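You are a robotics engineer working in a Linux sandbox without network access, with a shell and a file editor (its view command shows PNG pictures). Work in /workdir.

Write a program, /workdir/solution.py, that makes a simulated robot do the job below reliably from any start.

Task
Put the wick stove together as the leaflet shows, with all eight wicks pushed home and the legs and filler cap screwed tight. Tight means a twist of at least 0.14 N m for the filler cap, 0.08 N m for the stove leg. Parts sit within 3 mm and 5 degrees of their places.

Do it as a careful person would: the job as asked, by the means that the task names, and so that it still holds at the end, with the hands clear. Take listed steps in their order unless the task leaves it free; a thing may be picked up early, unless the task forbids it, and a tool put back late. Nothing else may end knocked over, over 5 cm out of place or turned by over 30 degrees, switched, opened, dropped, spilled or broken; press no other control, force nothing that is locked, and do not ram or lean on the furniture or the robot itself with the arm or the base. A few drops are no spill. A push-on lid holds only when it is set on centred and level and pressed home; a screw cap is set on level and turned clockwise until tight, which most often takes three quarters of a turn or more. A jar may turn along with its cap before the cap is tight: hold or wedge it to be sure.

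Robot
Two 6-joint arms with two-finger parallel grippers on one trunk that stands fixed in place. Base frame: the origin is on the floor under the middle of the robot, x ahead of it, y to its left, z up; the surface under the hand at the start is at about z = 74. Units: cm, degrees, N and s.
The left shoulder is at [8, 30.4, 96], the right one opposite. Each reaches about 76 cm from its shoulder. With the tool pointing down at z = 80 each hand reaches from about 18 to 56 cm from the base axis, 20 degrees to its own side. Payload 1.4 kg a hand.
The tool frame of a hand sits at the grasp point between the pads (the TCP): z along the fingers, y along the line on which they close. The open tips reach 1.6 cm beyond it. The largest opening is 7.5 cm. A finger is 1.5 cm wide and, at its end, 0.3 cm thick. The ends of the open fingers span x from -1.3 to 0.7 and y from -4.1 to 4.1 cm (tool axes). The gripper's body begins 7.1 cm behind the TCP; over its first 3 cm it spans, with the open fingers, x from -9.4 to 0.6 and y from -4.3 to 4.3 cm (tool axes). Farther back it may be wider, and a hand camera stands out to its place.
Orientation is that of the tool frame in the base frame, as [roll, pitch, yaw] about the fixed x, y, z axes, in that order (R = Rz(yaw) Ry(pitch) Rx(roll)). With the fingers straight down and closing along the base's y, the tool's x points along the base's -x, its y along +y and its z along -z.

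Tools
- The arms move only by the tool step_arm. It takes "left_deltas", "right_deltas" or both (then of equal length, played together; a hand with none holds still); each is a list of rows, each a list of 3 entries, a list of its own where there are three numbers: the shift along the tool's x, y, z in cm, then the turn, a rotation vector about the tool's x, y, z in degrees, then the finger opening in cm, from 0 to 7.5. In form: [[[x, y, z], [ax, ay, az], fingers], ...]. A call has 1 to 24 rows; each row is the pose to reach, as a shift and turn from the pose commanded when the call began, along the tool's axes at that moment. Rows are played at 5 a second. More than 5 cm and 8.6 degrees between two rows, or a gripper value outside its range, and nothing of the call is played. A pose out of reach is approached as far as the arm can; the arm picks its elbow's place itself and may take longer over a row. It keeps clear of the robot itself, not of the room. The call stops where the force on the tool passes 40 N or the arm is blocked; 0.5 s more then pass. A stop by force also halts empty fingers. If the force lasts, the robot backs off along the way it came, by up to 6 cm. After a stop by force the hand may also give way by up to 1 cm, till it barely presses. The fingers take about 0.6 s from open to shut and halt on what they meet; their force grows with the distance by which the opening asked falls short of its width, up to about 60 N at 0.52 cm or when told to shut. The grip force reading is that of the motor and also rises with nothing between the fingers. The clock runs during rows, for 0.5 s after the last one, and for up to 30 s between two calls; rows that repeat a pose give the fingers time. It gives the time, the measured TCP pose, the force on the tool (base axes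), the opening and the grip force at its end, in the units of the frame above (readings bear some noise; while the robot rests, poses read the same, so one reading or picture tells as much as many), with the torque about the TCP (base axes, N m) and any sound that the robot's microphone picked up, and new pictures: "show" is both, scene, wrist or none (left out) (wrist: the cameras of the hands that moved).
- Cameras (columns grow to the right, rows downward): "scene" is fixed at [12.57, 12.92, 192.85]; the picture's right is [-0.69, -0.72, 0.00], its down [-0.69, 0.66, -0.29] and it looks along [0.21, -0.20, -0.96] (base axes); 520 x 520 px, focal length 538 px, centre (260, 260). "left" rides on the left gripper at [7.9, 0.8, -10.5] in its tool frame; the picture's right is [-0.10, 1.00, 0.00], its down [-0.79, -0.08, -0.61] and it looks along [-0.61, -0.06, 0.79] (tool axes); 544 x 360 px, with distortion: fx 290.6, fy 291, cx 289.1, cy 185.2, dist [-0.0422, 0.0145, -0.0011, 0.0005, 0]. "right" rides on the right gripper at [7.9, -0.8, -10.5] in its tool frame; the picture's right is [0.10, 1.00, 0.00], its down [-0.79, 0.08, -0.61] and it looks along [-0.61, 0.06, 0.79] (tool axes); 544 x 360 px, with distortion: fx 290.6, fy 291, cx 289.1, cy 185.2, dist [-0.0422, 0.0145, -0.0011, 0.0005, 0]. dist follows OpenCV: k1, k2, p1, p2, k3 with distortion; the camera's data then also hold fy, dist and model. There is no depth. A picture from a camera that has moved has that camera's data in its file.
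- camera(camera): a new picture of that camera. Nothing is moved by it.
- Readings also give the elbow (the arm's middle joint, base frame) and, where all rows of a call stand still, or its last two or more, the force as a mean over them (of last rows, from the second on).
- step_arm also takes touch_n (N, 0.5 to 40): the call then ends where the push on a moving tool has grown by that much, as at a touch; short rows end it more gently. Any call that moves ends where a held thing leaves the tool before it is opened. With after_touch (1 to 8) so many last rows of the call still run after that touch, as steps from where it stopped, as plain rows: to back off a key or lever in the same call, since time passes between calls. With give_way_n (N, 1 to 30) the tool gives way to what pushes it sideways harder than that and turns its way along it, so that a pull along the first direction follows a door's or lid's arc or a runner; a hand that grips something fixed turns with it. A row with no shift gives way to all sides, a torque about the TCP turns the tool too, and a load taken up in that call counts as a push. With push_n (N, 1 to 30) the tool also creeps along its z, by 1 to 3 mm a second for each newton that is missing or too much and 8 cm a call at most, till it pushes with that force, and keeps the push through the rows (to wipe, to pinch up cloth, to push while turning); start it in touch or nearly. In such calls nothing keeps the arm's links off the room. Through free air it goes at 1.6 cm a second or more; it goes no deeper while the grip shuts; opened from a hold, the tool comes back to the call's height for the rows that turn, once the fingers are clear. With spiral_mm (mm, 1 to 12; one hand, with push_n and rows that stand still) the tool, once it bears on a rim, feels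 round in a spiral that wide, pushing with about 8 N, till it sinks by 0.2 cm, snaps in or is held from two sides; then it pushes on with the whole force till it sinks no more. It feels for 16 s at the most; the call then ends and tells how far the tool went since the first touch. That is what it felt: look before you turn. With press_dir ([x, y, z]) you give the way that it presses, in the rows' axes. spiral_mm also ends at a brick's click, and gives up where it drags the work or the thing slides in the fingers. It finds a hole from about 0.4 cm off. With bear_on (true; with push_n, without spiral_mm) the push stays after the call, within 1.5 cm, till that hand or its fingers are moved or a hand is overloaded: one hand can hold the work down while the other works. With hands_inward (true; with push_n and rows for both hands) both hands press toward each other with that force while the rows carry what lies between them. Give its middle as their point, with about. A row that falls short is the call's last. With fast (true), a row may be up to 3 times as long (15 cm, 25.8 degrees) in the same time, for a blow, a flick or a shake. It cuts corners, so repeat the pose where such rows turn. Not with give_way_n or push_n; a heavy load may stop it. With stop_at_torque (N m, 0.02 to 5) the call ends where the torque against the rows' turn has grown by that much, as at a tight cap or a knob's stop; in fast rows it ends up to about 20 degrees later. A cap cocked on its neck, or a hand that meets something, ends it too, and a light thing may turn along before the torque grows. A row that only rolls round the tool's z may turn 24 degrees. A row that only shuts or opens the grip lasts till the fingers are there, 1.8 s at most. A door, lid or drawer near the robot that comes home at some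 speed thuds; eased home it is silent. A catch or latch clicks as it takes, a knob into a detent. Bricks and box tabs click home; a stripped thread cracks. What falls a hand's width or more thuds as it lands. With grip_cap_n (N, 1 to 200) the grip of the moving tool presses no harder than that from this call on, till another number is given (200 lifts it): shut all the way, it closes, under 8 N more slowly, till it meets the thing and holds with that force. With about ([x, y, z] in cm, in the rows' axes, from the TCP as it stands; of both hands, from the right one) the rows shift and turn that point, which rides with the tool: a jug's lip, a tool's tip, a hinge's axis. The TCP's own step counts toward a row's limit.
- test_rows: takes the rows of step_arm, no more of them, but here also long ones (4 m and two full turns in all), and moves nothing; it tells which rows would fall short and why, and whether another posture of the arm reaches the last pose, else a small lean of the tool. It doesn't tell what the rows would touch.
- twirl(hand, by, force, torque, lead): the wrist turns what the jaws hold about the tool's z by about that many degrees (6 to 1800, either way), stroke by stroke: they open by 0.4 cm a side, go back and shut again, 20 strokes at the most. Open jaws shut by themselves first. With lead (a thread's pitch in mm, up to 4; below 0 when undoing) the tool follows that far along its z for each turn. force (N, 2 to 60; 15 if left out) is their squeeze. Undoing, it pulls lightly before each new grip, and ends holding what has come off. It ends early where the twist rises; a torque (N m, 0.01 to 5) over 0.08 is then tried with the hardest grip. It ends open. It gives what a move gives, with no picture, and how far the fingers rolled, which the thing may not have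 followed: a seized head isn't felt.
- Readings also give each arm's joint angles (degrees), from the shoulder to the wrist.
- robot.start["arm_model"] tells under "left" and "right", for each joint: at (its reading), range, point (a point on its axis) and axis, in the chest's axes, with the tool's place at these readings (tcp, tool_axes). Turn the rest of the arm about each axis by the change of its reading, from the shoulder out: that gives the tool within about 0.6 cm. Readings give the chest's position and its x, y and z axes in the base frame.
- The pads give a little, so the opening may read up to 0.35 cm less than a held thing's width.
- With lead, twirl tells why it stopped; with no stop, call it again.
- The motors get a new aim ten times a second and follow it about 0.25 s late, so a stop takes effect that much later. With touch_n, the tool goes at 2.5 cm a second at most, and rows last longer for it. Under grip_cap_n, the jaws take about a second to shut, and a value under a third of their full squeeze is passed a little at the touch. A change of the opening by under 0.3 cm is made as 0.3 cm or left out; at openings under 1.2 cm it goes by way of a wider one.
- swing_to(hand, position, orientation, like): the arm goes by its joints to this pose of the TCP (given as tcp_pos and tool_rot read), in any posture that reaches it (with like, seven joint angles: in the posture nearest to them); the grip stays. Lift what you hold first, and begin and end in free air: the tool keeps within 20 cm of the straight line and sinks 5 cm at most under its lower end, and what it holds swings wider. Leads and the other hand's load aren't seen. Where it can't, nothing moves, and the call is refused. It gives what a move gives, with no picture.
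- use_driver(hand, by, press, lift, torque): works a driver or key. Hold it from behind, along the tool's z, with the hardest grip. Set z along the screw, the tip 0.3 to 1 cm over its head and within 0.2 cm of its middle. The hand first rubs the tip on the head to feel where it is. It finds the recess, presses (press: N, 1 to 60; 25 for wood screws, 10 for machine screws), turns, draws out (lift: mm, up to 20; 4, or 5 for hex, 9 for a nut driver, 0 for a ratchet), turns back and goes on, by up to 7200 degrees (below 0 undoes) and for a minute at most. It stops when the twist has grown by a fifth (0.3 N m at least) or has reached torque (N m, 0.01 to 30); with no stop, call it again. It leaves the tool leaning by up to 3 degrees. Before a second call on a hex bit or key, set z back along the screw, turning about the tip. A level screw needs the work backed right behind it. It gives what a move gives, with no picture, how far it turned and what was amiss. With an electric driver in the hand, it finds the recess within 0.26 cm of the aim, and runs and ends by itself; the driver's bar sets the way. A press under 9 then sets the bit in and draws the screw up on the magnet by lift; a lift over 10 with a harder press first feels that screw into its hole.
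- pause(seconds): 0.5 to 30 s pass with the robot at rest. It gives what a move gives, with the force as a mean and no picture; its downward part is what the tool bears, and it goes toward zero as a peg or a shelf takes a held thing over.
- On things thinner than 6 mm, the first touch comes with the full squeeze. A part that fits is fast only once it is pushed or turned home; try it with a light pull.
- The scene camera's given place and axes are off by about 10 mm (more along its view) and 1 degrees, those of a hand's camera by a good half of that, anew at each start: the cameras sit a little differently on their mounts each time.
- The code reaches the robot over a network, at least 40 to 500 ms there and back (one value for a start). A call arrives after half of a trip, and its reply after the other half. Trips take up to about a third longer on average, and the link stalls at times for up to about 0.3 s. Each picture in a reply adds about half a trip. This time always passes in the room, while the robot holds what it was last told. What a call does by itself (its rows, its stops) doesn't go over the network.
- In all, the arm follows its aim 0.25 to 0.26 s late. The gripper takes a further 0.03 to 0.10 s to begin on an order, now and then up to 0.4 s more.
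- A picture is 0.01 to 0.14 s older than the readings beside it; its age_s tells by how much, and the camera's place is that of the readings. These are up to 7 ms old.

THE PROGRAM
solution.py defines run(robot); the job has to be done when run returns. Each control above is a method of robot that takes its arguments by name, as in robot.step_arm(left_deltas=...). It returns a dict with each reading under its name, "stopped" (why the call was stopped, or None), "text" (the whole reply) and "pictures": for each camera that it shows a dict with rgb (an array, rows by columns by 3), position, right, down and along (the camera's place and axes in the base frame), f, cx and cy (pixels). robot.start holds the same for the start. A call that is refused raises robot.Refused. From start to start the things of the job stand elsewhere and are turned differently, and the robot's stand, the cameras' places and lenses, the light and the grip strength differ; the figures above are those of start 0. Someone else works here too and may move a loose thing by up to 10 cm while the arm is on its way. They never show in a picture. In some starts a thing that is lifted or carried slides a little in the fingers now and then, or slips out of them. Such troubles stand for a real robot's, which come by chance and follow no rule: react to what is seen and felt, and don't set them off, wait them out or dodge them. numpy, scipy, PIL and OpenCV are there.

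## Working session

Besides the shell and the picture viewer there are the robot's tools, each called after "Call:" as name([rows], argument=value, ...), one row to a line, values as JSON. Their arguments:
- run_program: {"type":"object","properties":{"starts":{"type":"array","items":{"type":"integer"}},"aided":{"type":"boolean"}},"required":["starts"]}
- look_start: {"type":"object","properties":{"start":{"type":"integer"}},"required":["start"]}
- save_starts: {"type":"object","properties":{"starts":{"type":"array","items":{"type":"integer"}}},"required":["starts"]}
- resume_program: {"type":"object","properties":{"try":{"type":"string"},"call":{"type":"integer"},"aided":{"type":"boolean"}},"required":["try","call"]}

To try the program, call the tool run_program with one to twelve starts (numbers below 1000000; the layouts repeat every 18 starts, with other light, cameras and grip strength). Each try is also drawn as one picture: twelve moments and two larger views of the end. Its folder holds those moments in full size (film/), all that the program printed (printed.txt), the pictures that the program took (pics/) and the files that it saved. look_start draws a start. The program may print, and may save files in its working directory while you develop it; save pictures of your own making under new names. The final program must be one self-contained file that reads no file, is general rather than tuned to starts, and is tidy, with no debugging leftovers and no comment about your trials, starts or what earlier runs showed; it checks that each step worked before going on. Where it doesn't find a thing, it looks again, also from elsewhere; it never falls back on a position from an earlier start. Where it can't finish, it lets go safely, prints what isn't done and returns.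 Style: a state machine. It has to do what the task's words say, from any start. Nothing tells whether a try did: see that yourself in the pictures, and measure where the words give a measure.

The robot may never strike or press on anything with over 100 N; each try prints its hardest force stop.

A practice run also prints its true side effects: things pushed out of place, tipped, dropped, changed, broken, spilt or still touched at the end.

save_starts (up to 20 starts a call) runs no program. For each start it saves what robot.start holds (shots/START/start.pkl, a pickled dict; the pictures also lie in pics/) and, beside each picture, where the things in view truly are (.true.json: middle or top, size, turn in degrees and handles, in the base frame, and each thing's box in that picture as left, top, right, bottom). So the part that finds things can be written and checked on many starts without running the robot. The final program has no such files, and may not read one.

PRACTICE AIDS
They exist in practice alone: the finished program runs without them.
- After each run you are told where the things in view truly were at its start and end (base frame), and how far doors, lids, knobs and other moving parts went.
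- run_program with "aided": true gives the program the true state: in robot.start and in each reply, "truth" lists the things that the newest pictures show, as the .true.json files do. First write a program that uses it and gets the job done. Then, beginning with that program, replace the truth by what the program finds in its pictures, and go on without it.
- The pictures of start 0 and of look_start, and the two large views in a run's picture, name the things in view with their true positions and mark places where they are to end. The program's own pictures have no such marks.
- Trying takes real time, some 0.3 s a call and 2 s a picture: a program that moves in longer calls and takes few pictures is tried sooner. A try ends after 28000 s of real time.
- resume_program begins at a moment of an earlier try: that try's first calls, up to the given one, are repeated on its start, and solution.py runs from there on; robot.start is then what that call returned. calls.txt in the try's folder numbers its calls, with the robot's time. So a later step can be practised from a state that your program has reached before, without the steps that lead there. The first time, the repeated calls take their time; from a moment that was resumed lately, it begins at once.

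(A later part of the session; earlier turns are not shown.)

```bash
cd /workdir && cat dev/seg.sh dev/sum.sh dev/x4.py dev/hooks.py dev/build.py; ls dev; ls runs/030_start28
```

```text
#!/bin/bash
# seg.sh 030_start31 t0 t1 : compact log between two times
awk -v a=$2 -v b=$3 '/^#[0-9]+ t/{t=substr($2,2)+0} t>=a&&t<=b' /workdir/runs/$1/log.txt | grep -vE "${4:-^   (fit[0-9]+ (tank|top ring)|EV)}" | sed -E 's/ Mz \S+//; s/stopped in row/row/; s/\(array\(//; s/ +/ /g; s/pan rest/rest/' | cut -c1-${W:-150}
#!/bin/bash
# sum.sh run(3 digits) [starts] : one line per seat
r=$1; shift; S="$@"; [ -z "$S" ] && S=$(ls -d /workdir/runs/${r}_start* | sed 's/.*start//' | sort -n)
for s in $S; do echo "=== $s"; python3 - /workdir/runs/${r}_start$s/log.txt "${ONLY:-}" <<'PY'
import sys,re
out=[];t='0';t0=0
for l in open(sys.argv[1]):
    l=re.sub(r'\s+',' ',l.replace('array','').strip()); m=re.match(r'#\d+ t(\d+)',l)
    if m:
        t=int(m[1])
        if 'spiral' in l: out.append('spiral')
    elif l.startswith('PLAN'): m=re.match(r'PLAN (.*?) \[(.*?)\] (\d+)s (.)\S+ (\S+) (\S+) (\S+)(.*)',l); out.append(f"{m[1].split()[0]}({','.join('%.0f'%float(x) for x in m[2].split()[:2])}) {m[4]}{m[5]}"+(' via '+m[8] if m[8].strip() else ''))
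    elif l.startswith('INSPECT'): out.append('I'+l[8:].replace('[ ','['))
    elif l.startswith('PECK'): out[-1:]=[out[-1]+'p'] if out and set(out[-1])=={'p'} else out[-1:]+['p']
    elif l.startswith('VANTAGE'): out.append('V')
    elif l.startswith('PUSHED'): out.append('L'+l[7:])
    elif l.startswith('SCREWED'): out.append(l[8:]+'d')
    elif l.startswith('TRUE (('): out.append('T'+re.sub(r'[()\[\] ]','',l[4:]))
    elif l.startswith('!! TROUBLE'): out.append('!'+l[11:].replace('the ','')+'@'+str(t))
    elif l.startswith(('Traceback','real')) or 'Error' in l: out.append(l[:80])
    elif l.startswith('== check'):
        s=' '.join(out)
        if not sys.argv[2] or '!' in s or 'spiral' in s or 'via' in s: print(f"#{l.split()[2]} {t-t0}s",s[:700])
        out=[];t0=t
print('end t',t,' '.join(out)[:900])
PY
done
# full run with checkpoints and truth notes; RESUME='path' continues from a checkpoint; UNTIL=n stops after n seats
TRUE={'filler cap':'filler cap','wick':'cotton wick','narrow sleeve':'narrow pierced sleeve','flame spreader':'flame spreader','wide sleeve':'wide pierced sleeve','casing':'burner casing','leg':'stove leg','top ring':'top ring','pan rest':'pan rest'}
def true_offset(w):
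    L=w.hands[0].link.state.get('truth',[]); tank=[t for t in L if t['name']=='stove tank']
    if not tank or not w.seat: return ''
    F=pose((*tank[0]['centre'][:2],74),rot_z(tank[0]['yaw']+90)); want=w.seat.T[:3,3]+w.seat.kind.height/2*UP
    P=[(apply(inverse(F),t['centre'])-want,t.get('tilt')) for t in L if t['name']==TRUE[w.seat.kind.name]]
    return min(P,key=lambda p:norm(p[0])) if P else ''
def _state(name):
    f=getattr(Assembly,name)
    def g(self):
        if name=='choose':
            checkpoint(self,f'{len(self.seats)-len(self.open_seats())} done')
            if len(self.seats)-len(self.open_seats())>=globals().get('UNTIL',99): return None
        else: note('--',name,self.seat.kind.name if self.seat else '',true_offset(self) if name in('fasten','press','release','recover') else '')
        try: r=f(self)
        except Trouble as e: note('!! TROUBLE',e); checkpoint(self,'trouble',True); raise
        except Exception: note('!! TROUBLE EXC',traceback.format_exc()); raise
        if name=='inspect': note('   TRUE',true_offset(self))
        if name=='start':
            for t in self.things:
                if t.kind is not WICK: note('THING',t.kind.name,t.middle,round(tilt(t.T)),round(heading(t.T[:3,0])))
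        return r
    g.__name__=name; setattr(Assembly,name,g)
for n in [n for n,f in vars(Assembly).items() if callable(f) and f.__code__.co_argcount==1 and n not in('open_seats','sits_right','divert')]: _state(n)
_plan=Worker.plan
def _p(self,*a,**k):
    t=time.time(); p=_plan(self,*a,**k); note('   PLAN',p.thing.kind.name,p.thing.place,'%.0fs'%(time.time()-t),p.hand.side,p.grip.tag,p.grip.width,round(p.price,1),'' if p.direct else p.goal[:3,3]); return p
Worker.plan=_p
_bring=Worker.pose_to_bring
def _b(self,*a):
    r=_bring(self,*a); note('   OFF',np.array(r[1])); return r
Worker.pose_to_bring=_b
_offset=offset
def offset(*a):
    r=_offset(*a)
    if sys._getframe(1).f_code.co_name=='sits_right': note('   INSPECT',np.array(r))
    return r
_screw=Worker.screw
def _s(self,*a):
    r=_screw(self,*a); note('   SCREWED',round(r)); return r
Worker.screw=_s
_push=Worker.push_home
def _ph(*a):
    r=_push(*a); note('   PUSHED',round(r,2)); return r
Worker.push_home=staticmethod(_ph)
_steer=Worker.steer
def _st(self,*a):
    note('   PECK'); return _steer(self,*a)
Worker.steer=_st
_vant=Looker.vantage
def _v(self,hand,thing,T,change):
    V=_vant(self,hand,thing,T,change)
    if gap(V,T)[0]>.01: note('   VANTAGE',np.array(gap(V,T)).round())
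    return V
Looker.vantage=_v
def body(robot):
    link=Link(robot)
    if 'RESUME' in globals():
        w=restore(RESUME,link); fresh=leaflet_seats()
        for a,b in zip(w.seats,fresh): b.thing=a.thing
        w.seats=fresh; w.work(w.choose)
    else:
        w=Assembly(link); w.seats=[x for x in w.seats if x.kind not in globals().get('SKIP',())]; w.work(w.start)
run=dev_run(body)


# ======================= development hooks =======================
import os, io, pickle, time, sys, traceback
np.set_printoptions(precision=2, suppress=True, linewidth=220)
DEV = dict(n=0, log=None, fits=[], t0=time.time(), calls=[], last=None, pics=0)
def note(*a):
    DEV['log'].write(' '.join(str(x) for x in a) + '\n'); DEV['log'].flush()
_call = Link.call
def _logged(self, control, **k):
    DEV['n'] += 1
    r = _call(self, control, **k)
    side = [s for s in ('left', 'right') if s + '_deltas' in k or k.get('hand') == s]
    if control != 'camera':
        opts = {a: (np.round(b, 2).tolist() if not isinstance(b, (str, bool)) else b) for a, b in k.items() if 'deltas' not in a}
        s = side[0] if side else 'left'
        extra = {a[-25:]: b for a, b in r.items() if not a.startswith(('left', 'right', 'chest')) and a not in ('stopped', 'text', 'clock', 'pictures', 'truth', 'arm_model') and 'so far' not in a}
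        rows = k.get(s + '_deltas')
        J = lambda v, d: ','.join(f'{x:.{d}f}' for x in v)
        note(f"#{DEV['n']} t{r['clock']:.0f} {s[0]}", f"{len(rows)}x {norm(np.array(rows[-1][0])):.1f}cm {norm(np.array(rows[-1][1])):.0f}d" if rows else control, *[f'{a[:6]}={b}' for a, b in opts.items() if a not in ('press_dir', 'hand')], '>', J(r[s + '_tcp_pos'], 2), 'F', J(r[s + '_force'], 0), 'Mz', r[s + '_moment'][2], 'o', r[s + '_opening'], ('STOP ' + r['stopped']) if r['stopped'] else '', extra or '')
    else:
        r['pictures'][k['camera']]['call'] = (DEV['n'], k['camera'], DEV['pics']); DEV['pics'] += 1
    DEV['last'] = r
    return r
Link.call = _logged
_shot_init = Shot.__init__
def _init(self, picture, *a, **k):
    _shot_init(self, picture, *a, **k); self.call = picture.get('call', (0, 'x', -1)); self.dir = os.getcwd()
Shot.__init__ = _init
def _shapes():
    d = {('kind', k.name): k.shape for k in globals().values() if isinstance(k, Kind) and k.shape}
    d.update({('finger', s): f for s, f in FINGER_SHAPES.items()}); d['palm', 0] = PALM
    d.update({('sketch', k.name + str(i)): x.shape for k in COUNTS | SKETCHES for i, x in enumerate(SKETCHES.get(k, []) + FALLEN.get(k, [])) if x.shape is not k.shape})
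    return d
_match = match
def match(shots, bodies, spread, *a, **k):
    names = {id(v): n for n, v in _shapes().items()}
    pack = lambda B: [(names.get(id(b.shape)), b.T.copy()) for b in B]
    before = pack(bodies); t = time.time()
    out = _match(shots, bodies, spread, *a, **k)
    name = (before[0][0] or ('', '?'))[1]
    c = apply(before[0][1], [0, 0, 0])
    note(f"   fit{len(DEV['fits'])} {name} {[s.call[0] for s in shots]} a={out.agreement:.2f} n={out.points} d={','.join('%.2f' % x for x in apply(out.motion, c) - c)} r={','.join('%.1f' % x for x in to_rotvec(out.motion))}")
    DEV['fits'].append(dict(shots=[(s.call, s.T.copy(), [(names[id(f)], T) for f, T in s.fingers]) for s in shots], before=before, after=pack(bodies), spread=spread, a=a, k={**k, 'others': pack(k.get('others', ()))}, agreement=out.agreement))
    return out
_evidence = Sketch.evidence
def _ev(self, shots, places, hulls):
    t = time.time(); E = _evidence(self, shots, places, hulls); best = E.max(0); out = []
    for k in range(4):
        i = np.unravel_index(best.argmax(), best.shape); out.append(f'{best[i]:.2f}@{places[i][0]:.0f},{places[i][1]:.0f}'); best[norm((places - places[i])[..., :2]) < 3] = 0
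    note('   EV', [k.name for k, L in [*SKETCHES.items(), *FALLEN.items()] if self in L][0], len(shots), *out, '%.1fs' % (time.time() - t)); return E
Sketch.evidence = _ev
class _P(pickle.Pickler):
    def persistent_id(self, o):
        if isinstance(o, Kind): return ('kind', o.name)
        if isinstance(o, Link): return ('link',)
        if isinstance(o, Shape): return ('shape', [n for n, v in _shapes().items() if v is o][0])
        if isinstance(o, type) and globals().get(o.__name__) is o: return ('class', o.__name__)
    def reducer_override(self, o):
        if globals().get(type(o).__name__) is type(o): return object.__new__, (type(o),), o.__dict__
        return NotImplemented
def checkpoint(obj, label='', quiet=False):
    os.makedirs('cp', exist_ok=True)
    with open(f"cp/{DEV['n']}.pkl", 'wb') as f: _P(f).dump(obj)
    if not quiet: note(f"== checkpoint {DEV['n']} {label} real {time.time() - DEV['t0']:.0f}s cpu {time.process_time():.0f}s")
def restore(path, link):
    class U(pickle.Unpickler):
        def persistent_load(self, p):
            if p[0] == 'kind': return [k for k in globals().values() if isinstance(k, Kind) and k.name == p[1]][0]
            if p[0] == 'shape': return _shapes()[p[1]]
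            return link if p[0] == 'link' else globals()[p[1]]
    DEV['n'] = int(os.path.basename(path)[:-4])
    return U(open(path, 'rb')).load()
def truth(link, name): return [t for t in link.state.get('truth', []) if t['name'] == name]
def dev_run(body):
    def run(robot):
        DEV['log'] = open('log.txt', 'w')
        try: body(robot)
        except Exception:
            note(traceback.format_exc()); print(traceback.format_exc()[-150:])
        finally:
            pickle.dump((DEV['fits'], DEV['pics']), open('fits.pkl', 'wb')); note('real %.0f s' % (time.time() - DEV['t0']))
    return run
import sys,glob
# build.py [extra files...] : src/*.py (+ dev/hooks.py + extras) -> solution.py ; KEY=VALUE args are appended
src='\n\n'.join(open(f).read().strip('\n')+'\n' for f in sorted(glob.glob('/workdir/src/*.py')))
files=[a for a in sys.argv[1:] if '=' not in a]
exec(open('/workdir/dev/tag.py').read())
if files: src=tagged(src)+open('/workdir/dev/hooks.py').read()+''.join('\n'+a+'\n' for a in sys.argv[1:] if '=' in a)+''.join('\n'+open('/workdir/dev/'+f).read() for f in files)
compile(src,'solution.py','exec'); open('/workdir/solution.py','w').write(src); print(len(src.splitlines()),'lines')
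base.py
build.py
c2.py
cases.py
cp.py
e1.py
e2.py
e3.py
e4.py
ed.py
fit0.py
fits.py
geo.py
hooks.py
l.sh
lay0.pkl
lay1.pkl
lay10.pkl
lay11.pkl
lay12.pkl
lay13.pkl
lay14.pkl
lay15.pkl
lay16.pkl
lay17.pkl
lay2.pkl
lay3.pkl
lay4.pkl
lay5.pkl
lay6.pkl
lay8.pkl
lay9.pkl
lib.py
log.sh
mfits.py
mont.py
old_50.py
pecks.py
pushes.py
refit.py
seg.sh
shots.py
show.py
starts.txt
stat.py
sum.sh
summ.py
surv.py
t_err.py
t_err2.py
t_fall.py
t_fing.py
t_fing2.py
t_margins.py
t_parts.py
t_parts2.py
t_parts3.py
t_plan.py
t_rest.py
t_stock.py
t_tank.py
t_tank2.py
t_tank3.py
tag.py
topview.py
x0.py
x1.py
x2.py
x3.py
x4.py
x5.py
x6.py
x7.py
calls.txt
cp
film.png
fits.pkl
log.txt
printed.txt
solution.py
```

```bash
cd /workdir && ONLY=1 dev/sum.sh 030 | cut -c1-900
```

```text
=== 27
end t 1792 pan(39,-47) r10 via  [ 52. -31.22 75. ] !pan rest slipped out of fingers@1319 pan(30,-37) r10 via  [ 52. -31.22 75. ] !fingers missed pan rest@1393 pan(29,-38) r15L via  [ 47.77 -10.92 92.75] pan(48,-11) r30e V V V !fingers missed pan rest@1502 !no hand can bring pan rest to its place@1542 pan(48,-12) r-40eL V !right arm was held up@1602 !stove is not where it was@1641 !no hand can bring pan rest to its place@1674 pan(48,-12) r45eL via  [ 52. -22.28 75. ] !pan rest is not where it was@1787 real 3482 s
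=== 28
end t 1902 pan(20,-32) r-5s-10r15 via  [ 41.66 -12.46 75. ] !right arm was held up@1637 pan(20,-32) r-5s-10r15 via  [ 41.66 -12.46 75. ] pan(42,-12) l30 pp I[0.95 0.59 0.33] I[1.15 0.34 0.49] !pan rest does not sit right@1785 pan(44,1) l30 p !stove is not where it was@1819 p !stove is not where it was@1844 !left arm was held up@1850 !left arm was held up@1858 !left arm was held up@1866 !left arm was held up@1874 !left arm was held up@1880 !left arm was held up@1888 real 3945 s
=== 29
#189 232s filler(46,21) l30 via  [ 46.84 -12.92 75. ] !filler cap cannot be gripped that way@191 filler(45,20) l30 !left arm was held up@208 filler(45,20) l30 p 1199d
end t 1435 wide(74,-23) r60 !wide sleeve slipped out of fingers@1056 !no hand can bring wide sleeve to its place@1113 !no hand can bring wide sleeve to its place@1166 !no hand can bring wide sleeve to its place@1217 !no hand can bring wide sleeve to its place@1269 !no hand can bring wide sleeve to its place@1323 !no hand can bring wide sleeve to its place@1375 !no hand can bring wide sleeve to its place@1427 real 2177 s
=== 30
#887 106s pan(47,-47) r10 via  [ 52.88 -17.88 75. ] pan(53,-18) l-40eL p I[0.06 -0.06 0.52] T0.01,-0.06,-0.17,0
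#968 114s pan(73,-41) r-30eL via  [46.88 21.56 75. ] pan(47,22) l20 p I[0.1 0. 0.76] T0.09,-0.02,-0.17,0
end t 1813 real 3267 s
=== 31
end t 1886 pan(26,-11) r20L via  [43.07 5.18 92.75] !right arm was held up@1544 pan(26,-10) r20L via  [43.07 5.18 92.75] !right arm was held up@1576 pan(26,-10) r20L via  [43.07 5.18 92.75] !right arm was held up@1607 pan(26,-10) r20L via  [43.07 5.18 92.75] !right arm was held up@1638 pan(26,-10) r20L via  [43.07 5.18 92.75] !right arm was held up@1671 pan(26,-10) r20L via  [43.07 5.18 92.75] pan(43,5) l20 V !pan rest is not where it was@1743 pan(43,2) r45Ls10 via  [35.85 9.58 92.75] V V !pan rest cannot be gripped that way@1857 !no hand can bring pan rest to its place@1861 real 3374 s
=== 33
end t 369 filler(53,31) l10 via  [37.84 36.02 75. ] !fingers missed filler cap@132 filler(53,32) l10 via  [37.84 36.02 75. ] V !filler cap cannot be gripped that way@187 filler(53,31) l40 V !filler cap cannot be gripped that way@200 filler(53,31) l30 V !filler cap is not where it was@214 filler(53,32) l10 via  [37.84 36.02 75. ] V !fingers missed filler cap@276 !no hand can bring filler cap to its place@306 !no hand can bring filler cap to its place@332 !no hand can bring filler cap to its place@361 real 622 s
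=== 34
end t 1971 real 3556 s
=== 35
#639 202s leg(35,46) l30 !leg slipped out of fingers@886 leg(35,46) l30 p 1113d
#882 79s pan(39,-9) r10 via  [45.81 -7.17 75. ] pan(46,-7) l40 p I[0.04 -0.06 0.76] T0.11,0.02,-0.17,0
end t 1995 pan(63,-31) r30L via  [42.74 8.57 92.75] pan(43,9) l20 V !pan rest is not where it was@1530 !no hand can bring pan rest to its place@1585 pan(42,8) r-30eL via  [42.81 -6.96 75. ] V !pan rest cannot be gripped that way@1703 pan(42,9) r-30eL via  [42.81 -6.65 75. ] V !right arm was held up@1757 pan(42,9) l-40eL V V !left arm was held up@1786 !stove is not where it was@1824 pan(43,10) r-30eL via  [42.81 -6.55 75. ] V !pan rest is not where it was@1902 pan(43,10) r-30eL via  [42.81 -6.9 75. ] !pan rest cannot be gripped that way@1988 real 4155 s
```

```bash
cd /workdir && W=130 dev/seg.sh 030_start33 85 200 | head -70
```

```text
#51 t86 r 13x 14.3cm 77d > 37.81,-19.12,98.30 F -3,-0,-1 o 1.3 
#53 t91 r 21x 13.2cm 154d > 46.91,-27.45,94.02 F -1,-0,0 o 1.3 
#55 t94 r 8x 24.6cm 15d > 43.04,-2.92,94.61 F -8,-5,-4 o 1.3 
 fit25 board of the ring [31, 23, 27, 29, 25, 21] a=0.82 n=816 d=-0.00,-0.21,-0.04 r=-0.2,0.4,1.1
 fit26 board of the wicks [46, 50, 52, 11, 54, 48] a=0.37 n=896 d=0.40,0.14,0.02 r=-0.4,0.1,-0.9
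 fit27 board of the wicks [46, 50, 52, 54, 13, 11] a=0.22 n=973 d=-2.25,0.42,0.01 r=0.1,0.2,2.9
 fit28 board of the wicks [50, 52, 46, 48, 54, 9] a=0.20 n=911 d=-0.94,0.28,0.03 r=-0.5,-0.0,1.2
 fit29 board of the wicks [50, 52, 54, 46, 48, 9] a=0.20 n=909 d=0.68,-0.01,0.03 r=-0.4,-0.1,1.1
 fit30 board of the wicks [52, 50, 46, 54, 9, 48] a=0.21 n=913 d=-1.12,0.24,0.02 r=-0.5,0.2,1.2
 fit31 board of the wicks [52, 50, 46, 11, 54, 48] a=0.20 n=888 d=0.60,0.17,0.02 r=-0.4,0.3,-1.0
 fit32 leaflet [40, 42, 23, 13, 17, 31] a=0.53 n=365 d=-0.06,-0.23,0.04 r=-0.3,0.6,-0.2
 fit33 leaflet [13, 40, 23, 42, 15, 17] a=0.64 n=372 d=0.34,2.14,0.05 r=-0.0,0.6,0.1
 fit34 leaflet [23, 15, 17, 54, 11, 13] a=0.43 n=376 d=0.10,-0.32,0.01 r=0.2,-0.1,0.2
 fit35 leaflet [23, 17, 13, 15, 42, 54] a=0.39 n=350 d=-0.07,2.51,0.04 r=0.7,-0.2,1.2
 fit36 leaflet [40, 42, 23, 13, 31, 54] a=0.31 n=389 d=0.06,-0.59,0.04 r=-1.1,-0.0,-1.1
 fit37 leaflet [42, 40, 31, 23, 38, 11] a=0.34 n=393 d=-0.05,0.33,0.04 r=0.2,0.0,1.2
 fit38 casing [54, 52, 50] a=0.63 n=385 d=-0.10,0.00,-0.06 r=-0.5,0.2,-0.0
 fit39 wide sleeve [15, 17, 52] a=0.65 n=435 d=-0.19,0.02,0.07 r=0.4,0.4,0.0
 fit40 narrow sleeve [56, 17, 15] a=0.81 n=351 d=-0.10,0.02,0.07 r=0.4,0.5,-0.0
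 fit41 flame spreader [52, 54, 46] a=0.62 n=244 d=-0.17,-0.01,-0.05 r=0.1,-0.1,-0.0
 fit44 filler cap [23, 17, 13] a=0.73 n=157 d=-0.06,0.16,0.02 r=-0.0,-0.0,-0.0
 fit45 rest [50, 48, 11] a=0.50 n=175 d=0.13,-0.02,0.03 r=0.1,0.1,-1.1
 fit46 rest1 [50, 48, 11] a=0.59 n=225 d=0.11,-0.03,0.04 r=0.1,-0.1,-1.3
 fit47 rest [50, 48, 11] a=0.55 n=172 d=0.32,0.59,0.39 r=-9.3,-16.2,0.9
 fit48 rest1 [50, 48, 11] a=0.62 n=224 d=0.11,0.01,0.16 r=0.9,-1.7,-0.1
 fit49 rest [52, 48, 50] a=0.45 n=142 d=-0.08,0.74,0.00 r=-0.3,-0.2,4.4
 fit50 rest1 [52, 48, 50] a=0.50 n=192 d=0.18,0.31,0.02 r=0.1,0.1,-8.2
 fit51 rest [52, 48, 50] a=0.55 n=148 d=0.52,1.11,-0.07 r=10.1,-18.4,4.9
 fit52 rest1 [52, 48, 50] a=0.57 n=197 d=0.00,0.95,0.19 r=14.7,0.2,-3.2
 fit53 rest [50, 46, 52] a=0.55 n=149 d=-0.39,0.11,-0.01 r=-0.1,-0.2,-12.1
 fit54 rest1 [50, 46, 52] a=0.44 n=201 d=-0.34,-0.11,0.05 r=0.2,0.4,-1.1
 fit55 rest [50, 46, 52] a=0.63 n=147 d=-0.54,0.46,0.39 r=-6.8,-7.9,5.4
 fit56 rest1 [50, 46, 52] a=0.62 n=207 d=-0.70,0.45,0.37 r=7.3,3.6,2.7
 fit57 rest [50, 52, 46] a=0.27 n=175 d=-0.01,0.70,-0.00 r=-0.3,-0.3,3.8
 fit58 rest1 [50, 52, 46] a=0.21 n=225 d=0.35,0.21,0.02 r=0.1,0.0,5.1
 fit59 rest [50, 52, 46] a=0.39 n=171 d=0.10,0.71,0.37 r=-7.1,-6.6,5.2
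 fit60 rest1 [50, 52, 46] a=0.29 n=225 d=0.98,1.03,0.16 r=15.0,-12.2,23.8
 fit61 rest [50, 52, 48] a=0.37 n=157 d=-1.06,-0.31,0.01 r=-0.4,-0.3,-6.8
 fit62 rest1 [50, 52, 48] a=0.27 n=214 d=-0.35,-0.41,-0.00 r=0.2,0.3,-4.2
 fit63 rest [50, 52, 48] a=0.46 n=155 d=-1.15,-0.31,0.27 r=-4.9,-2.2,-7.2
 fit64 rest1 [50, 52, 48] a=0.42 n=217 d=-1.16,-0.27,0.40 r=9.4,6.2,-6.6
THING tank [45.24 17.02 79. ] 0 -2
THING board of the ring [49.44 45.01 75.1 ] 0 3
THING board of the wicks [ 49.84 -11.84 75.2 ] 0 -1
THING leaflet [69.59 19.76 89.3 ] 0 -2
THING rack [ 35.85 -11.37 76.75] 0 -1
THING leg [36.43 54.02 82. ] 0 3
THING leg [36.75 48.23 82. ] 0 3
THING leg [37.06 42.43 82. ] 0 3
THING casing [ 57.36 -23.92 81.18] 1 0
THING wide sleeve [60.59 -8.99 79.97] 1 0
THING narrow sleeve [47.77 -0.88 78.57] 1 0
THING flame spreader [44.37 -9.9 76.25] 0 0
THING top ring [54.42 45.24 76.97] 0 3
THING filler cap [53.47 31.38 74.82] 0 0
THING rest [31.14 -8.41 75.56] 0 59
THING rest [ 38.14 -29.27 75.5 ] 0 18
THING rest [ 30.92 -27.87 75.54] 0 37
-- arrange 
== checkpoint 56 0 done real 336s cpu 79s
-- fetch filler cap 
 PLAN filler cap [53.47 31.38 74.02] 16s left 10 3.0 27.2 [37.84 36.02 75. ]
-- pick_up filler cap 
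#57 t128 l 14x 44.0cm 46d > 52.55,32.08,78.30 F -5,-1,0 o 5.19 
 fit65 filler cap [58] a=0.60 n=50 d=-0.20,-0.19,0.17 r=0.0,-0.1,0.0
#59 t130 l 3x 1.6cm 0d > 52.34,31.92,76.83 F 0,-1,1 o 5.19 
#60 t132 l 1x 0.0cm 0d > 52.27,31.85,76.92 F -4,-0,3 o 1.54 
!! TROUBLE the fingers missed the filler cap
-- recover filler cap 
#61 t133 l 1x 0.2cm 0d > 52.26,31.88,76.99 F 8,1,2 o 1.54 
```

Call:
look_start(start=33)

```text
clock: 0.0
left_tcp_pos: [24.76, 11.43, 103.31]
left_tool_rot: [-179.7, -0.1, 179.8]
left_force: [0.8, -0.1, -0.9]
left_moment: [-0.02, -0.01, 0.0]
left_opening: 7.5
left_grip_force: 0.0
left_joint angles: [38.6, 6.4, 0.0, 85.7, 87.8, 89.7, 38.4]
left_elbow: [9.91, 26.89, 122.21]
right_tcp_pos: [29.74, -15.2, 101.07]
right_tool_rot: [179.7, 0.0, -179.9]
right_force: [-0.6, 0.0, -0.3]
right_moment: [0.02, 0.0, 0.01]
right_opening: 7.5
right_grip_force: 0.0
right_joint angles: [27.7, 10.2, 0.0, 86.4, 83.2, 89.8, 27.5]
right_elbow: [11.91, -26.92, 122.0]
chest position: [0.0, -0.01, 95.99]
chest axes: [[1.0, 0.0, 0.0], [0.0, 1.0, 0.0], [0.0, 0.0, 1.0]]
pictures: runs/031_start33/pics/000_scene.png, runs/031_start33/pics/000_right.png, runs/031_start33/pics/000_left.png
```

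```bash
cd /workdir && W=130 dev/seg.sh 030_start33 133 290 | grep -v "^#.* [rl] [0-9][0-9]x" | head -70; ls shots; grep -h "THING filler\|THING board of the ring" runs/*_start15/log.txt runs/*_start11/log.txt runs/030_start29/log.txt
```

```text
#61 t133 l 1x 0.2cm 0d > 52.26,31.88,76.99 F 8,1,2 o 1.54 
#62 t134 l 1x 0.0cm 0d > 52.13,31.85,76.84 F 2,0,1 o 5.24 
#63 t135 l 3x 4.0cm 0d > 52.13,31.89,80.80 F -1,0,-2 o 5.24 
#65 t142 l 1x 0.0cm 0d > 52.11,31.89,80.84 F -0,-0,-2 o 1.32 
#67 t146 l 9x 21.7cm 55d > 45.86,14.61,92.05 F 2,-1,-1 o 1.32 
#69 t148 l 8x 17.8cm 47d > 48.12,31.59,87.87 F 1,0,1 o 1.32 
#72 t156 l 6x 2.0cm 30d > 46.03,32.87,89.33 F 2,-0,0 o 1.32 
#74 t159 l 4x 7.1cm 18d > 52.55,30.05,89.34 F -1,0,1 o 1.32 
 fit66 filler cap [70, 73, 75] a=0.58 n=147 d=-0.37,-0.03,0.03 r=-0.1,-0.2,0.0
 fit67 filler cap [70, 73, 75] a=0.70 n=154 d=-0.33,-0.19,0.30 r=-13.5,-3.9,-0.0
 fit68 filler cap [70, 73, 75] a=0.54 n=144 d=-0.36,0.10,0.01 r=-0.0,-0.3,-0.0
 fit69 filler cap [70, 73, 75] a=0.68 n=148 d=-0.32,-0.13,0.41 r=-6.7,-3.1,-0.0
 fit70 filler cap [70, 73, 75] a=0.54 n=144 d=-0.17,-0.00,0.02 r=0.0,-0.1,0.0
 fit71 filler cap [70, 73, 75] a=0.66 n=148 d=-0.12,-0.24,0.41 r=-7.9,-3.1,-0.0
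 fit72 filler cap [77] a=0.60 n=42 d=0.51,-0.10,-0.24 r=-0.1,-0.2,-0.0
 fit73 filler cap [77] a=0.79 n=42 d=0.55,-0.31,-0.33 r=-16.6,5.6,0.0
 fit74 filler cap [79] a=0.43 n=51 d=-0.22,0.63,-0.01 r=-0.0,-0.0,-0.0
 fit75 filler cap [79] a=0.55 n=53 d=-0.13,0.54,0.05 r=0.5,-2.9,0.0
-- fetch filler cap 
 PLAN filler cap [53.3 31.71 73.99] 5s left 10 3.0 25.1 [37.84 36.02 75. ]
-- pick_up filler cap 
 fit76 filler cap [81] a=0.54 n=46 d=0.11,-0.93,0.08 r=-0.0,0.0,-0.0
 fit77 filler cap [81] a=0.76 n=42 d=0.06,-1.08,0.16 r=-24.1,3.2,-0.0
#82 t182 l 5x 0.8cm 25d > 52.95,32.87,78.00 F -6,-1,1 o 5.17 
 fit78 filler cap [83] a=0.53 n=45 d=-0.18,-0.19,0.48 r=-0.1,0.0,0.0
 fit79 filler cap [83] a=0.77 n=44 d=-0.33,-0.17,0.47 r=-4.5,8.4,-0.0
 VANTAGE [ 3. 12.]
#84 t184 l 3x 2.6cm 15d > 51.07,31.46,79.04 F 11,3,-2 o 5.17 
 fit80 filler cap [85] a=0.63 n=38 d=0.32,-0.03,0.36 r=-0.0,-0.1,-0.0
#86 t187 l 5x 1.6cm 30d > 52.67,31.50,78.64 F 3,-1,0 o 5.17 
 fit81 filler cap [87] a=0.52 n=46 d=-0.14,0.27,-0.16 r=-0.1,-0.2,-0.0
 fit82 filler cap [87] a=0.71 n=41 d=-0.15,0.22,-0.16 r=-19.5,4.0,0.0
!! TROUBLE the filler cap cannot be gripped that way
-- recover filler cap 
#88 t188 l 1x 0.0cm 0d > 52.67,31.46,78.62 F -1,-0,0 o 5.17 
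#89 t189 l 1x 0.0cm 0d > 52.67,31.47,78.63 F 0,-1,-1 o 5.17 
#90 t191 l 3x 4.0cm 0d > 52.47,31.51,82.59 F 0,-0,-3 o 5.17 
-- fetch filler cap 
 PLAN filler cap [53.34 31.04 74.19] 2s left 40 3.0 11.8 
-- pick_up filler cap 
 fit83 filler cap [92] a=0.71 n=59 d=-0.54,-0.09,0.86 r=-0.0,-0.0,0.0
 VANTAGE [ 3. 12.]
#93 t200 l 5x 4.1cm 25d > 50.66,33.12,81.79 F 4,-1,-1 o 4.58 
 fit84 filler cap [94] a=0.54 n=59 d=-0.08,-0.16,0.02 r=0.0,-0.0,0.0
 fit85 filler cap [94] a=0.61 n=59 d=-0.06,-0.57,0.57 r=8.1,1.0,-0.0
!! TROUBLE the filler cap cannot be gripped that way
-- recover filler cap 
#95 t202 l 1x 0.2cm 0d > 50.59,33.18,81.76 F 10,-1,-2 o 4.58 
#96 t203 l 1x 0.0cm 0d > 50.54,33.20,81.74 F 4,-1,-0 o 4.58 
#97 t205 l 3x 4.0cm 0d > 50.53,33.22,85.58 F -0,-1,-4 o 4.58 
-- fetch filler cap 
 PLAN filler cap [52.77 31.05 74.88] 2s left 30 3.0 9.9 
-- pick_up filler cap 
 fit86 filler cap [99] a=0.37 n=62 d=-0.35,0.90,0.37 r=-0.1,-0.4,-0.0
 fit87 filler cap [99] a=0.37 n=59 d=-0.66,0.88,0.57 r=-3.6,-1.4,0.1
 VANTAGE [ 4. 26.]
#100 t214 l 5x 4.6cm 26d > 51.73,31.22,83.34 F -0,1,-1 o 4.58 
 fit88 filler cap [101] a=0.36 n=56 d=0.27,-0.01,-0.30 r=0.0,0.1,0.0
 fit89 filler cap [101] a=0.46 n=50 d=0.53,0.46,-0.53 r=20.6,1.1,-0.0
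!! TROUBLE the filler cap is not where it was
-- recover filler cap 
#102 t216 l 1x 0.2cm 0d > 51.69,31.18,83.27 F 2,0,-0 o 4.58 
#103 t217 l 1x 0.0cm 0d > 51.69,31.18,83.28 F 3,1,-0 o 4.58 
#104 t218 l 3x 4.0cm 0d > 51.73,31.23,87.33 F -1,-1,-4 o 4.58 
#105 t219 l 1x 0.0cm 0d > 51.78,31.20,87.44 F -1,1,-1 o 1.28 
#107 t223 l 5x 13.0cm 18d > 56.77,19.27,87.11 F -5,2,-1 o 1.28 
#109 t225 l 6x 15.1cm 9d > 44.50,20.30,95.43 F 6,-3,2 o 1.28 
#111 t228 l 7x 15.0cm 40d > 47.23,33.98,90.06 F 1,0,0 o 1.28 
#114 t235 l 2x 0.4cm 4d > 54.04,31.66,86.63 F -5,0,-1 o 1.28 
 fit90 filler cap [112, 115, 108] a=0.53 n=160 d=0.06,0.38,0.00 r=0.1,-0.2,-0.0
0
1
10
11
12
13
14
15
16
17
2
3
4
5
6
7
8
9
THING board of the ring [49.32 45.16 75.1 ] 0 3
THING filler cap [52.92 31.25 75.29] 21 0
THING board of the ring [55.94 34.05 75.1 ] 0 -2
THING filler cap [46.25 20.83 75.29] 7 0
THING board of the ring [56.15 33.94 75.1 ] 0 -2
THING filler cap [46.57 21.1  74.79] 0 0
THING board of the ring [56.05 34.1  75.1 ] 0 -2
THING filler cap [46.49 21.17 74.79] 0 0
THING board of the ring [56.11 33.99 75.1 ] 0 -2
THING filler cap [46.56 21.21 74.79] 0 0
THING board of the ring [55.84 33.94 75.1 ] 0 -2
THING filler cap [46.36 21.27 74.79] 0 0
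```

```bash
cd /workdir && grep -h "PLAN pan" runs/030_start{27,31,35}/log.txt | cut -c1-120 | awk '!s[$0]++' | head -30; W=140 dev/seg.sh 030_start31 1500 1580 | grep -v "^#.* [rl] [0-9][0-9]x" | tail -32
```

```text
   PLAN pan rest [ 46.35 -48.53  74.03] 0s right 40 0.85 8.7 
   PLAN pan rest [ 39.48 -47.38  74.02] 8s right 10 0.85 20.0 [ 52.   -31.22  75.  ]
   PLAN pan rest [ 30.22 -37.34  74.02] 14s right 10 0.85 20.8 [ 52.   -31.22  75.  ]
   PLAN pan rest [ 29.42 -37.54  74.36] 28s right 15L 3.03 41.4 [ 47.77 -10.92  92.75]
   PLAN pan rest [ 47.77 -10.92  92.75] 0s right 30e 4.4 6.6 
   PLAN pan rest [ 47.79 -12.26  74.19] 0s right -40eL 4.4 15.4 
   PLAN pan rest [ 48.25 -11.96  74.43] 38s right 45eL 4.4 37.2 [ 52.   -22.28  75.  ]
   PLAN pan rest [ 25.57 -20.73  74.01] 0s left 20 0.85 12.7 
   PLAN pan rest [ 61.11 -22.48  73.96] 0s right 40e 4.4 7.3 
   PLAN pan rest [ 26.2  -10.66  74.42] 25s right 20L 3.03 42.3 [43.07  5.18 92.75]
   PLAN pan rest [ 26.13 -10.19  74.38] 32s right 20L 3.03 41.4 [43.07  5.18 92.75]
   PLAN pan rest [ 26.19 -10.3   74.36] 31s right 20L 3.03 42.1 [43.07  5.18 92.75]
   PLAN pan rest [ 26.2  -10.31  74.35] 25s right 20L 3.03 42.4 [43.07  5.18 92.75]
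   PLAN pan rest [ 26.18 -10.29  74.37] 28s right 20L 3.03 42.2 [43.07  5.18 92.75]
   PLAN pan rest [ 26.2  -10.32  74.38] 44s right 20L 3.03 42.3 [43.07  5.18 92.75]
   PLAN pan rest [43.07  5.18 92.75] 0s left 20 0.85 2.9 
   PLAN pan rest [43.21  1.89 74.51] 33s right 45Ls10 3.03 36.9 [35.85  9.58 92.75]
   PLAN pan rest [30.05  6.59 74.01] 1s left 20e 4.4 5.6 
   PLAN pan rest [38.64 -9.4  75.05] 13s right 10 0.85 20.9 [45.81 -7.17 75.  ]
   PLAN pan rest [45.81 -7.17 75.  ] 0s left 40 0.85 5.0 
   PLAN pan rest [ 63.41 -30.56  74.45] 24s right 30L 3.03 35.9 [42.74  8.57 92.75]
   PLAN pan rest [42.74  8.57 92.75] 0s left 20 0.85 3.1 
   PLAN pan rest [42.09  7.94 74.02] 58s right -30eL 4.4 25.5 [42.81 -6.96 75.  ]
   PLAN pan rest [42.44  8.56 74.06] 51s right -30eL 4.4 28.3 [42.81 -6.65 75.  ]
   PLAN pan rest [42.38  9.02 74.04] 0s left -40eL 4.4 15.5 
   PLAN pan rest [43.35 10.12 74.25] 35s right -30eL 4.4 25.9 [42.81 -6.55 75.  ]
   PLAN pan rest [43.24 10.34 73.98] 35s right -30eL 4.4 28.1 [42.81 -6.9  75.  ]
 INSPECT [ 0.06 -0.04 0.15]
 TRUE [ 0.09, 14.48, -0.17]), 0)
== checkpoint 860 19 done real 2797s cpu 358s
-- fetch rest 
 PLAN rest [ 26.2 -10.66 74.42] 25s right 20L 3.03 42.3 [43.07 5.18 92.75]
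-- pick_up rest 
#862 t1539 r 6x 0.0cm 0d > 26.97,-11.62,78.49 F -2,-1,0 o 3.99 
#863 t1541 r 6x 0.4cm 1d > 26.67,-11.42,78.81 F 1,1,1 o 3.99 
 fit548 rest [864] a=0.63 n=57 d=-0.07,0.47,-0.00 r=-0.0,0.0,0.6
 fit549 rest1 [864] a=0.71 n=70 d=-0.07,0.47,-0.05 r=0.1,0.1,0.2
#865 t1543 r 5x 3.2cm 0d > 26.29,-11.18,76.37 F -3,-4,35 o 3.93 
#866 t1544 r 6x 0.0cm 0d > 26.16,-11.21,76.46 F 0,0,2 o 3.99 STOP row 2 (right hand): the force on the tool passed its limit at 41 N (the re
!! TROUBLE the right arm was held up
-- recover rest [12.71, 7.2 , -0.17]), 0)
#867 t1545 r 1x 0.0cm 0d > 26.21,-11.17,76.44 F -0,-0,3 o 3.99 
#868 t1546 r 1x 0.0cm 0d > 26.21,-11.17,76.44 F 1,-0,4 o 3.99 
#869 t1547 r 3x 4.0cm 0d > 26.31,-11.17,80.30 F 0,0,-2 o 3.99 
-- fetch rest 
 PLAN rest [ 26.13 -10.19 74.38] 32s right 20L 3.03 41.4 [43.07 5.18 92.75]
-- pick_up rest 
#870 t1574 r 2x 1.9cm 2d > 26.76,-11.05,78.71 F 3,2,-2 o 3.99 
 fit550 rest [871] a=0.68 n=56 d=0.05,-0.09,0.01 r=-0.0,-0.0,0.2
 fit551 rest1 [871] a=0.80 n=80 d=0.06,-0.11,-0.01 r=0.1,0.0,-0.3
#872 t1576 r 5x 3.1cm 0d > 26.54,-11.11,76.79 F -4,-1,5 o 3.99 STOP row 5 (right hand): the force on the tool passed its limit at 44 N (the 
!! TROUBLE the right arm was held up
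-- recover rest [12.71, 7.2 , -0.17]), 0)
#873 t1577 r 1x 0.0cm 0d > 26.47,-11.05,76.83 F 1,2,1 o 3.99 
#874 t1578 r 1x 0.0cm 0d > 26.47,-11.05,76.83 F 2,2,1 o 3.99 
#875 t1579 r 3x 4.0cm 0d > 26.36,-11.05,80.68 F 1,0,-3 o 3.99 
-- fetch rest 
 PLAN rest [ 26.19 -10.3 74.36] 31s right 20L 3.03 42.1 [43.07 5.18 92.75]
-- pick_up rest 
```

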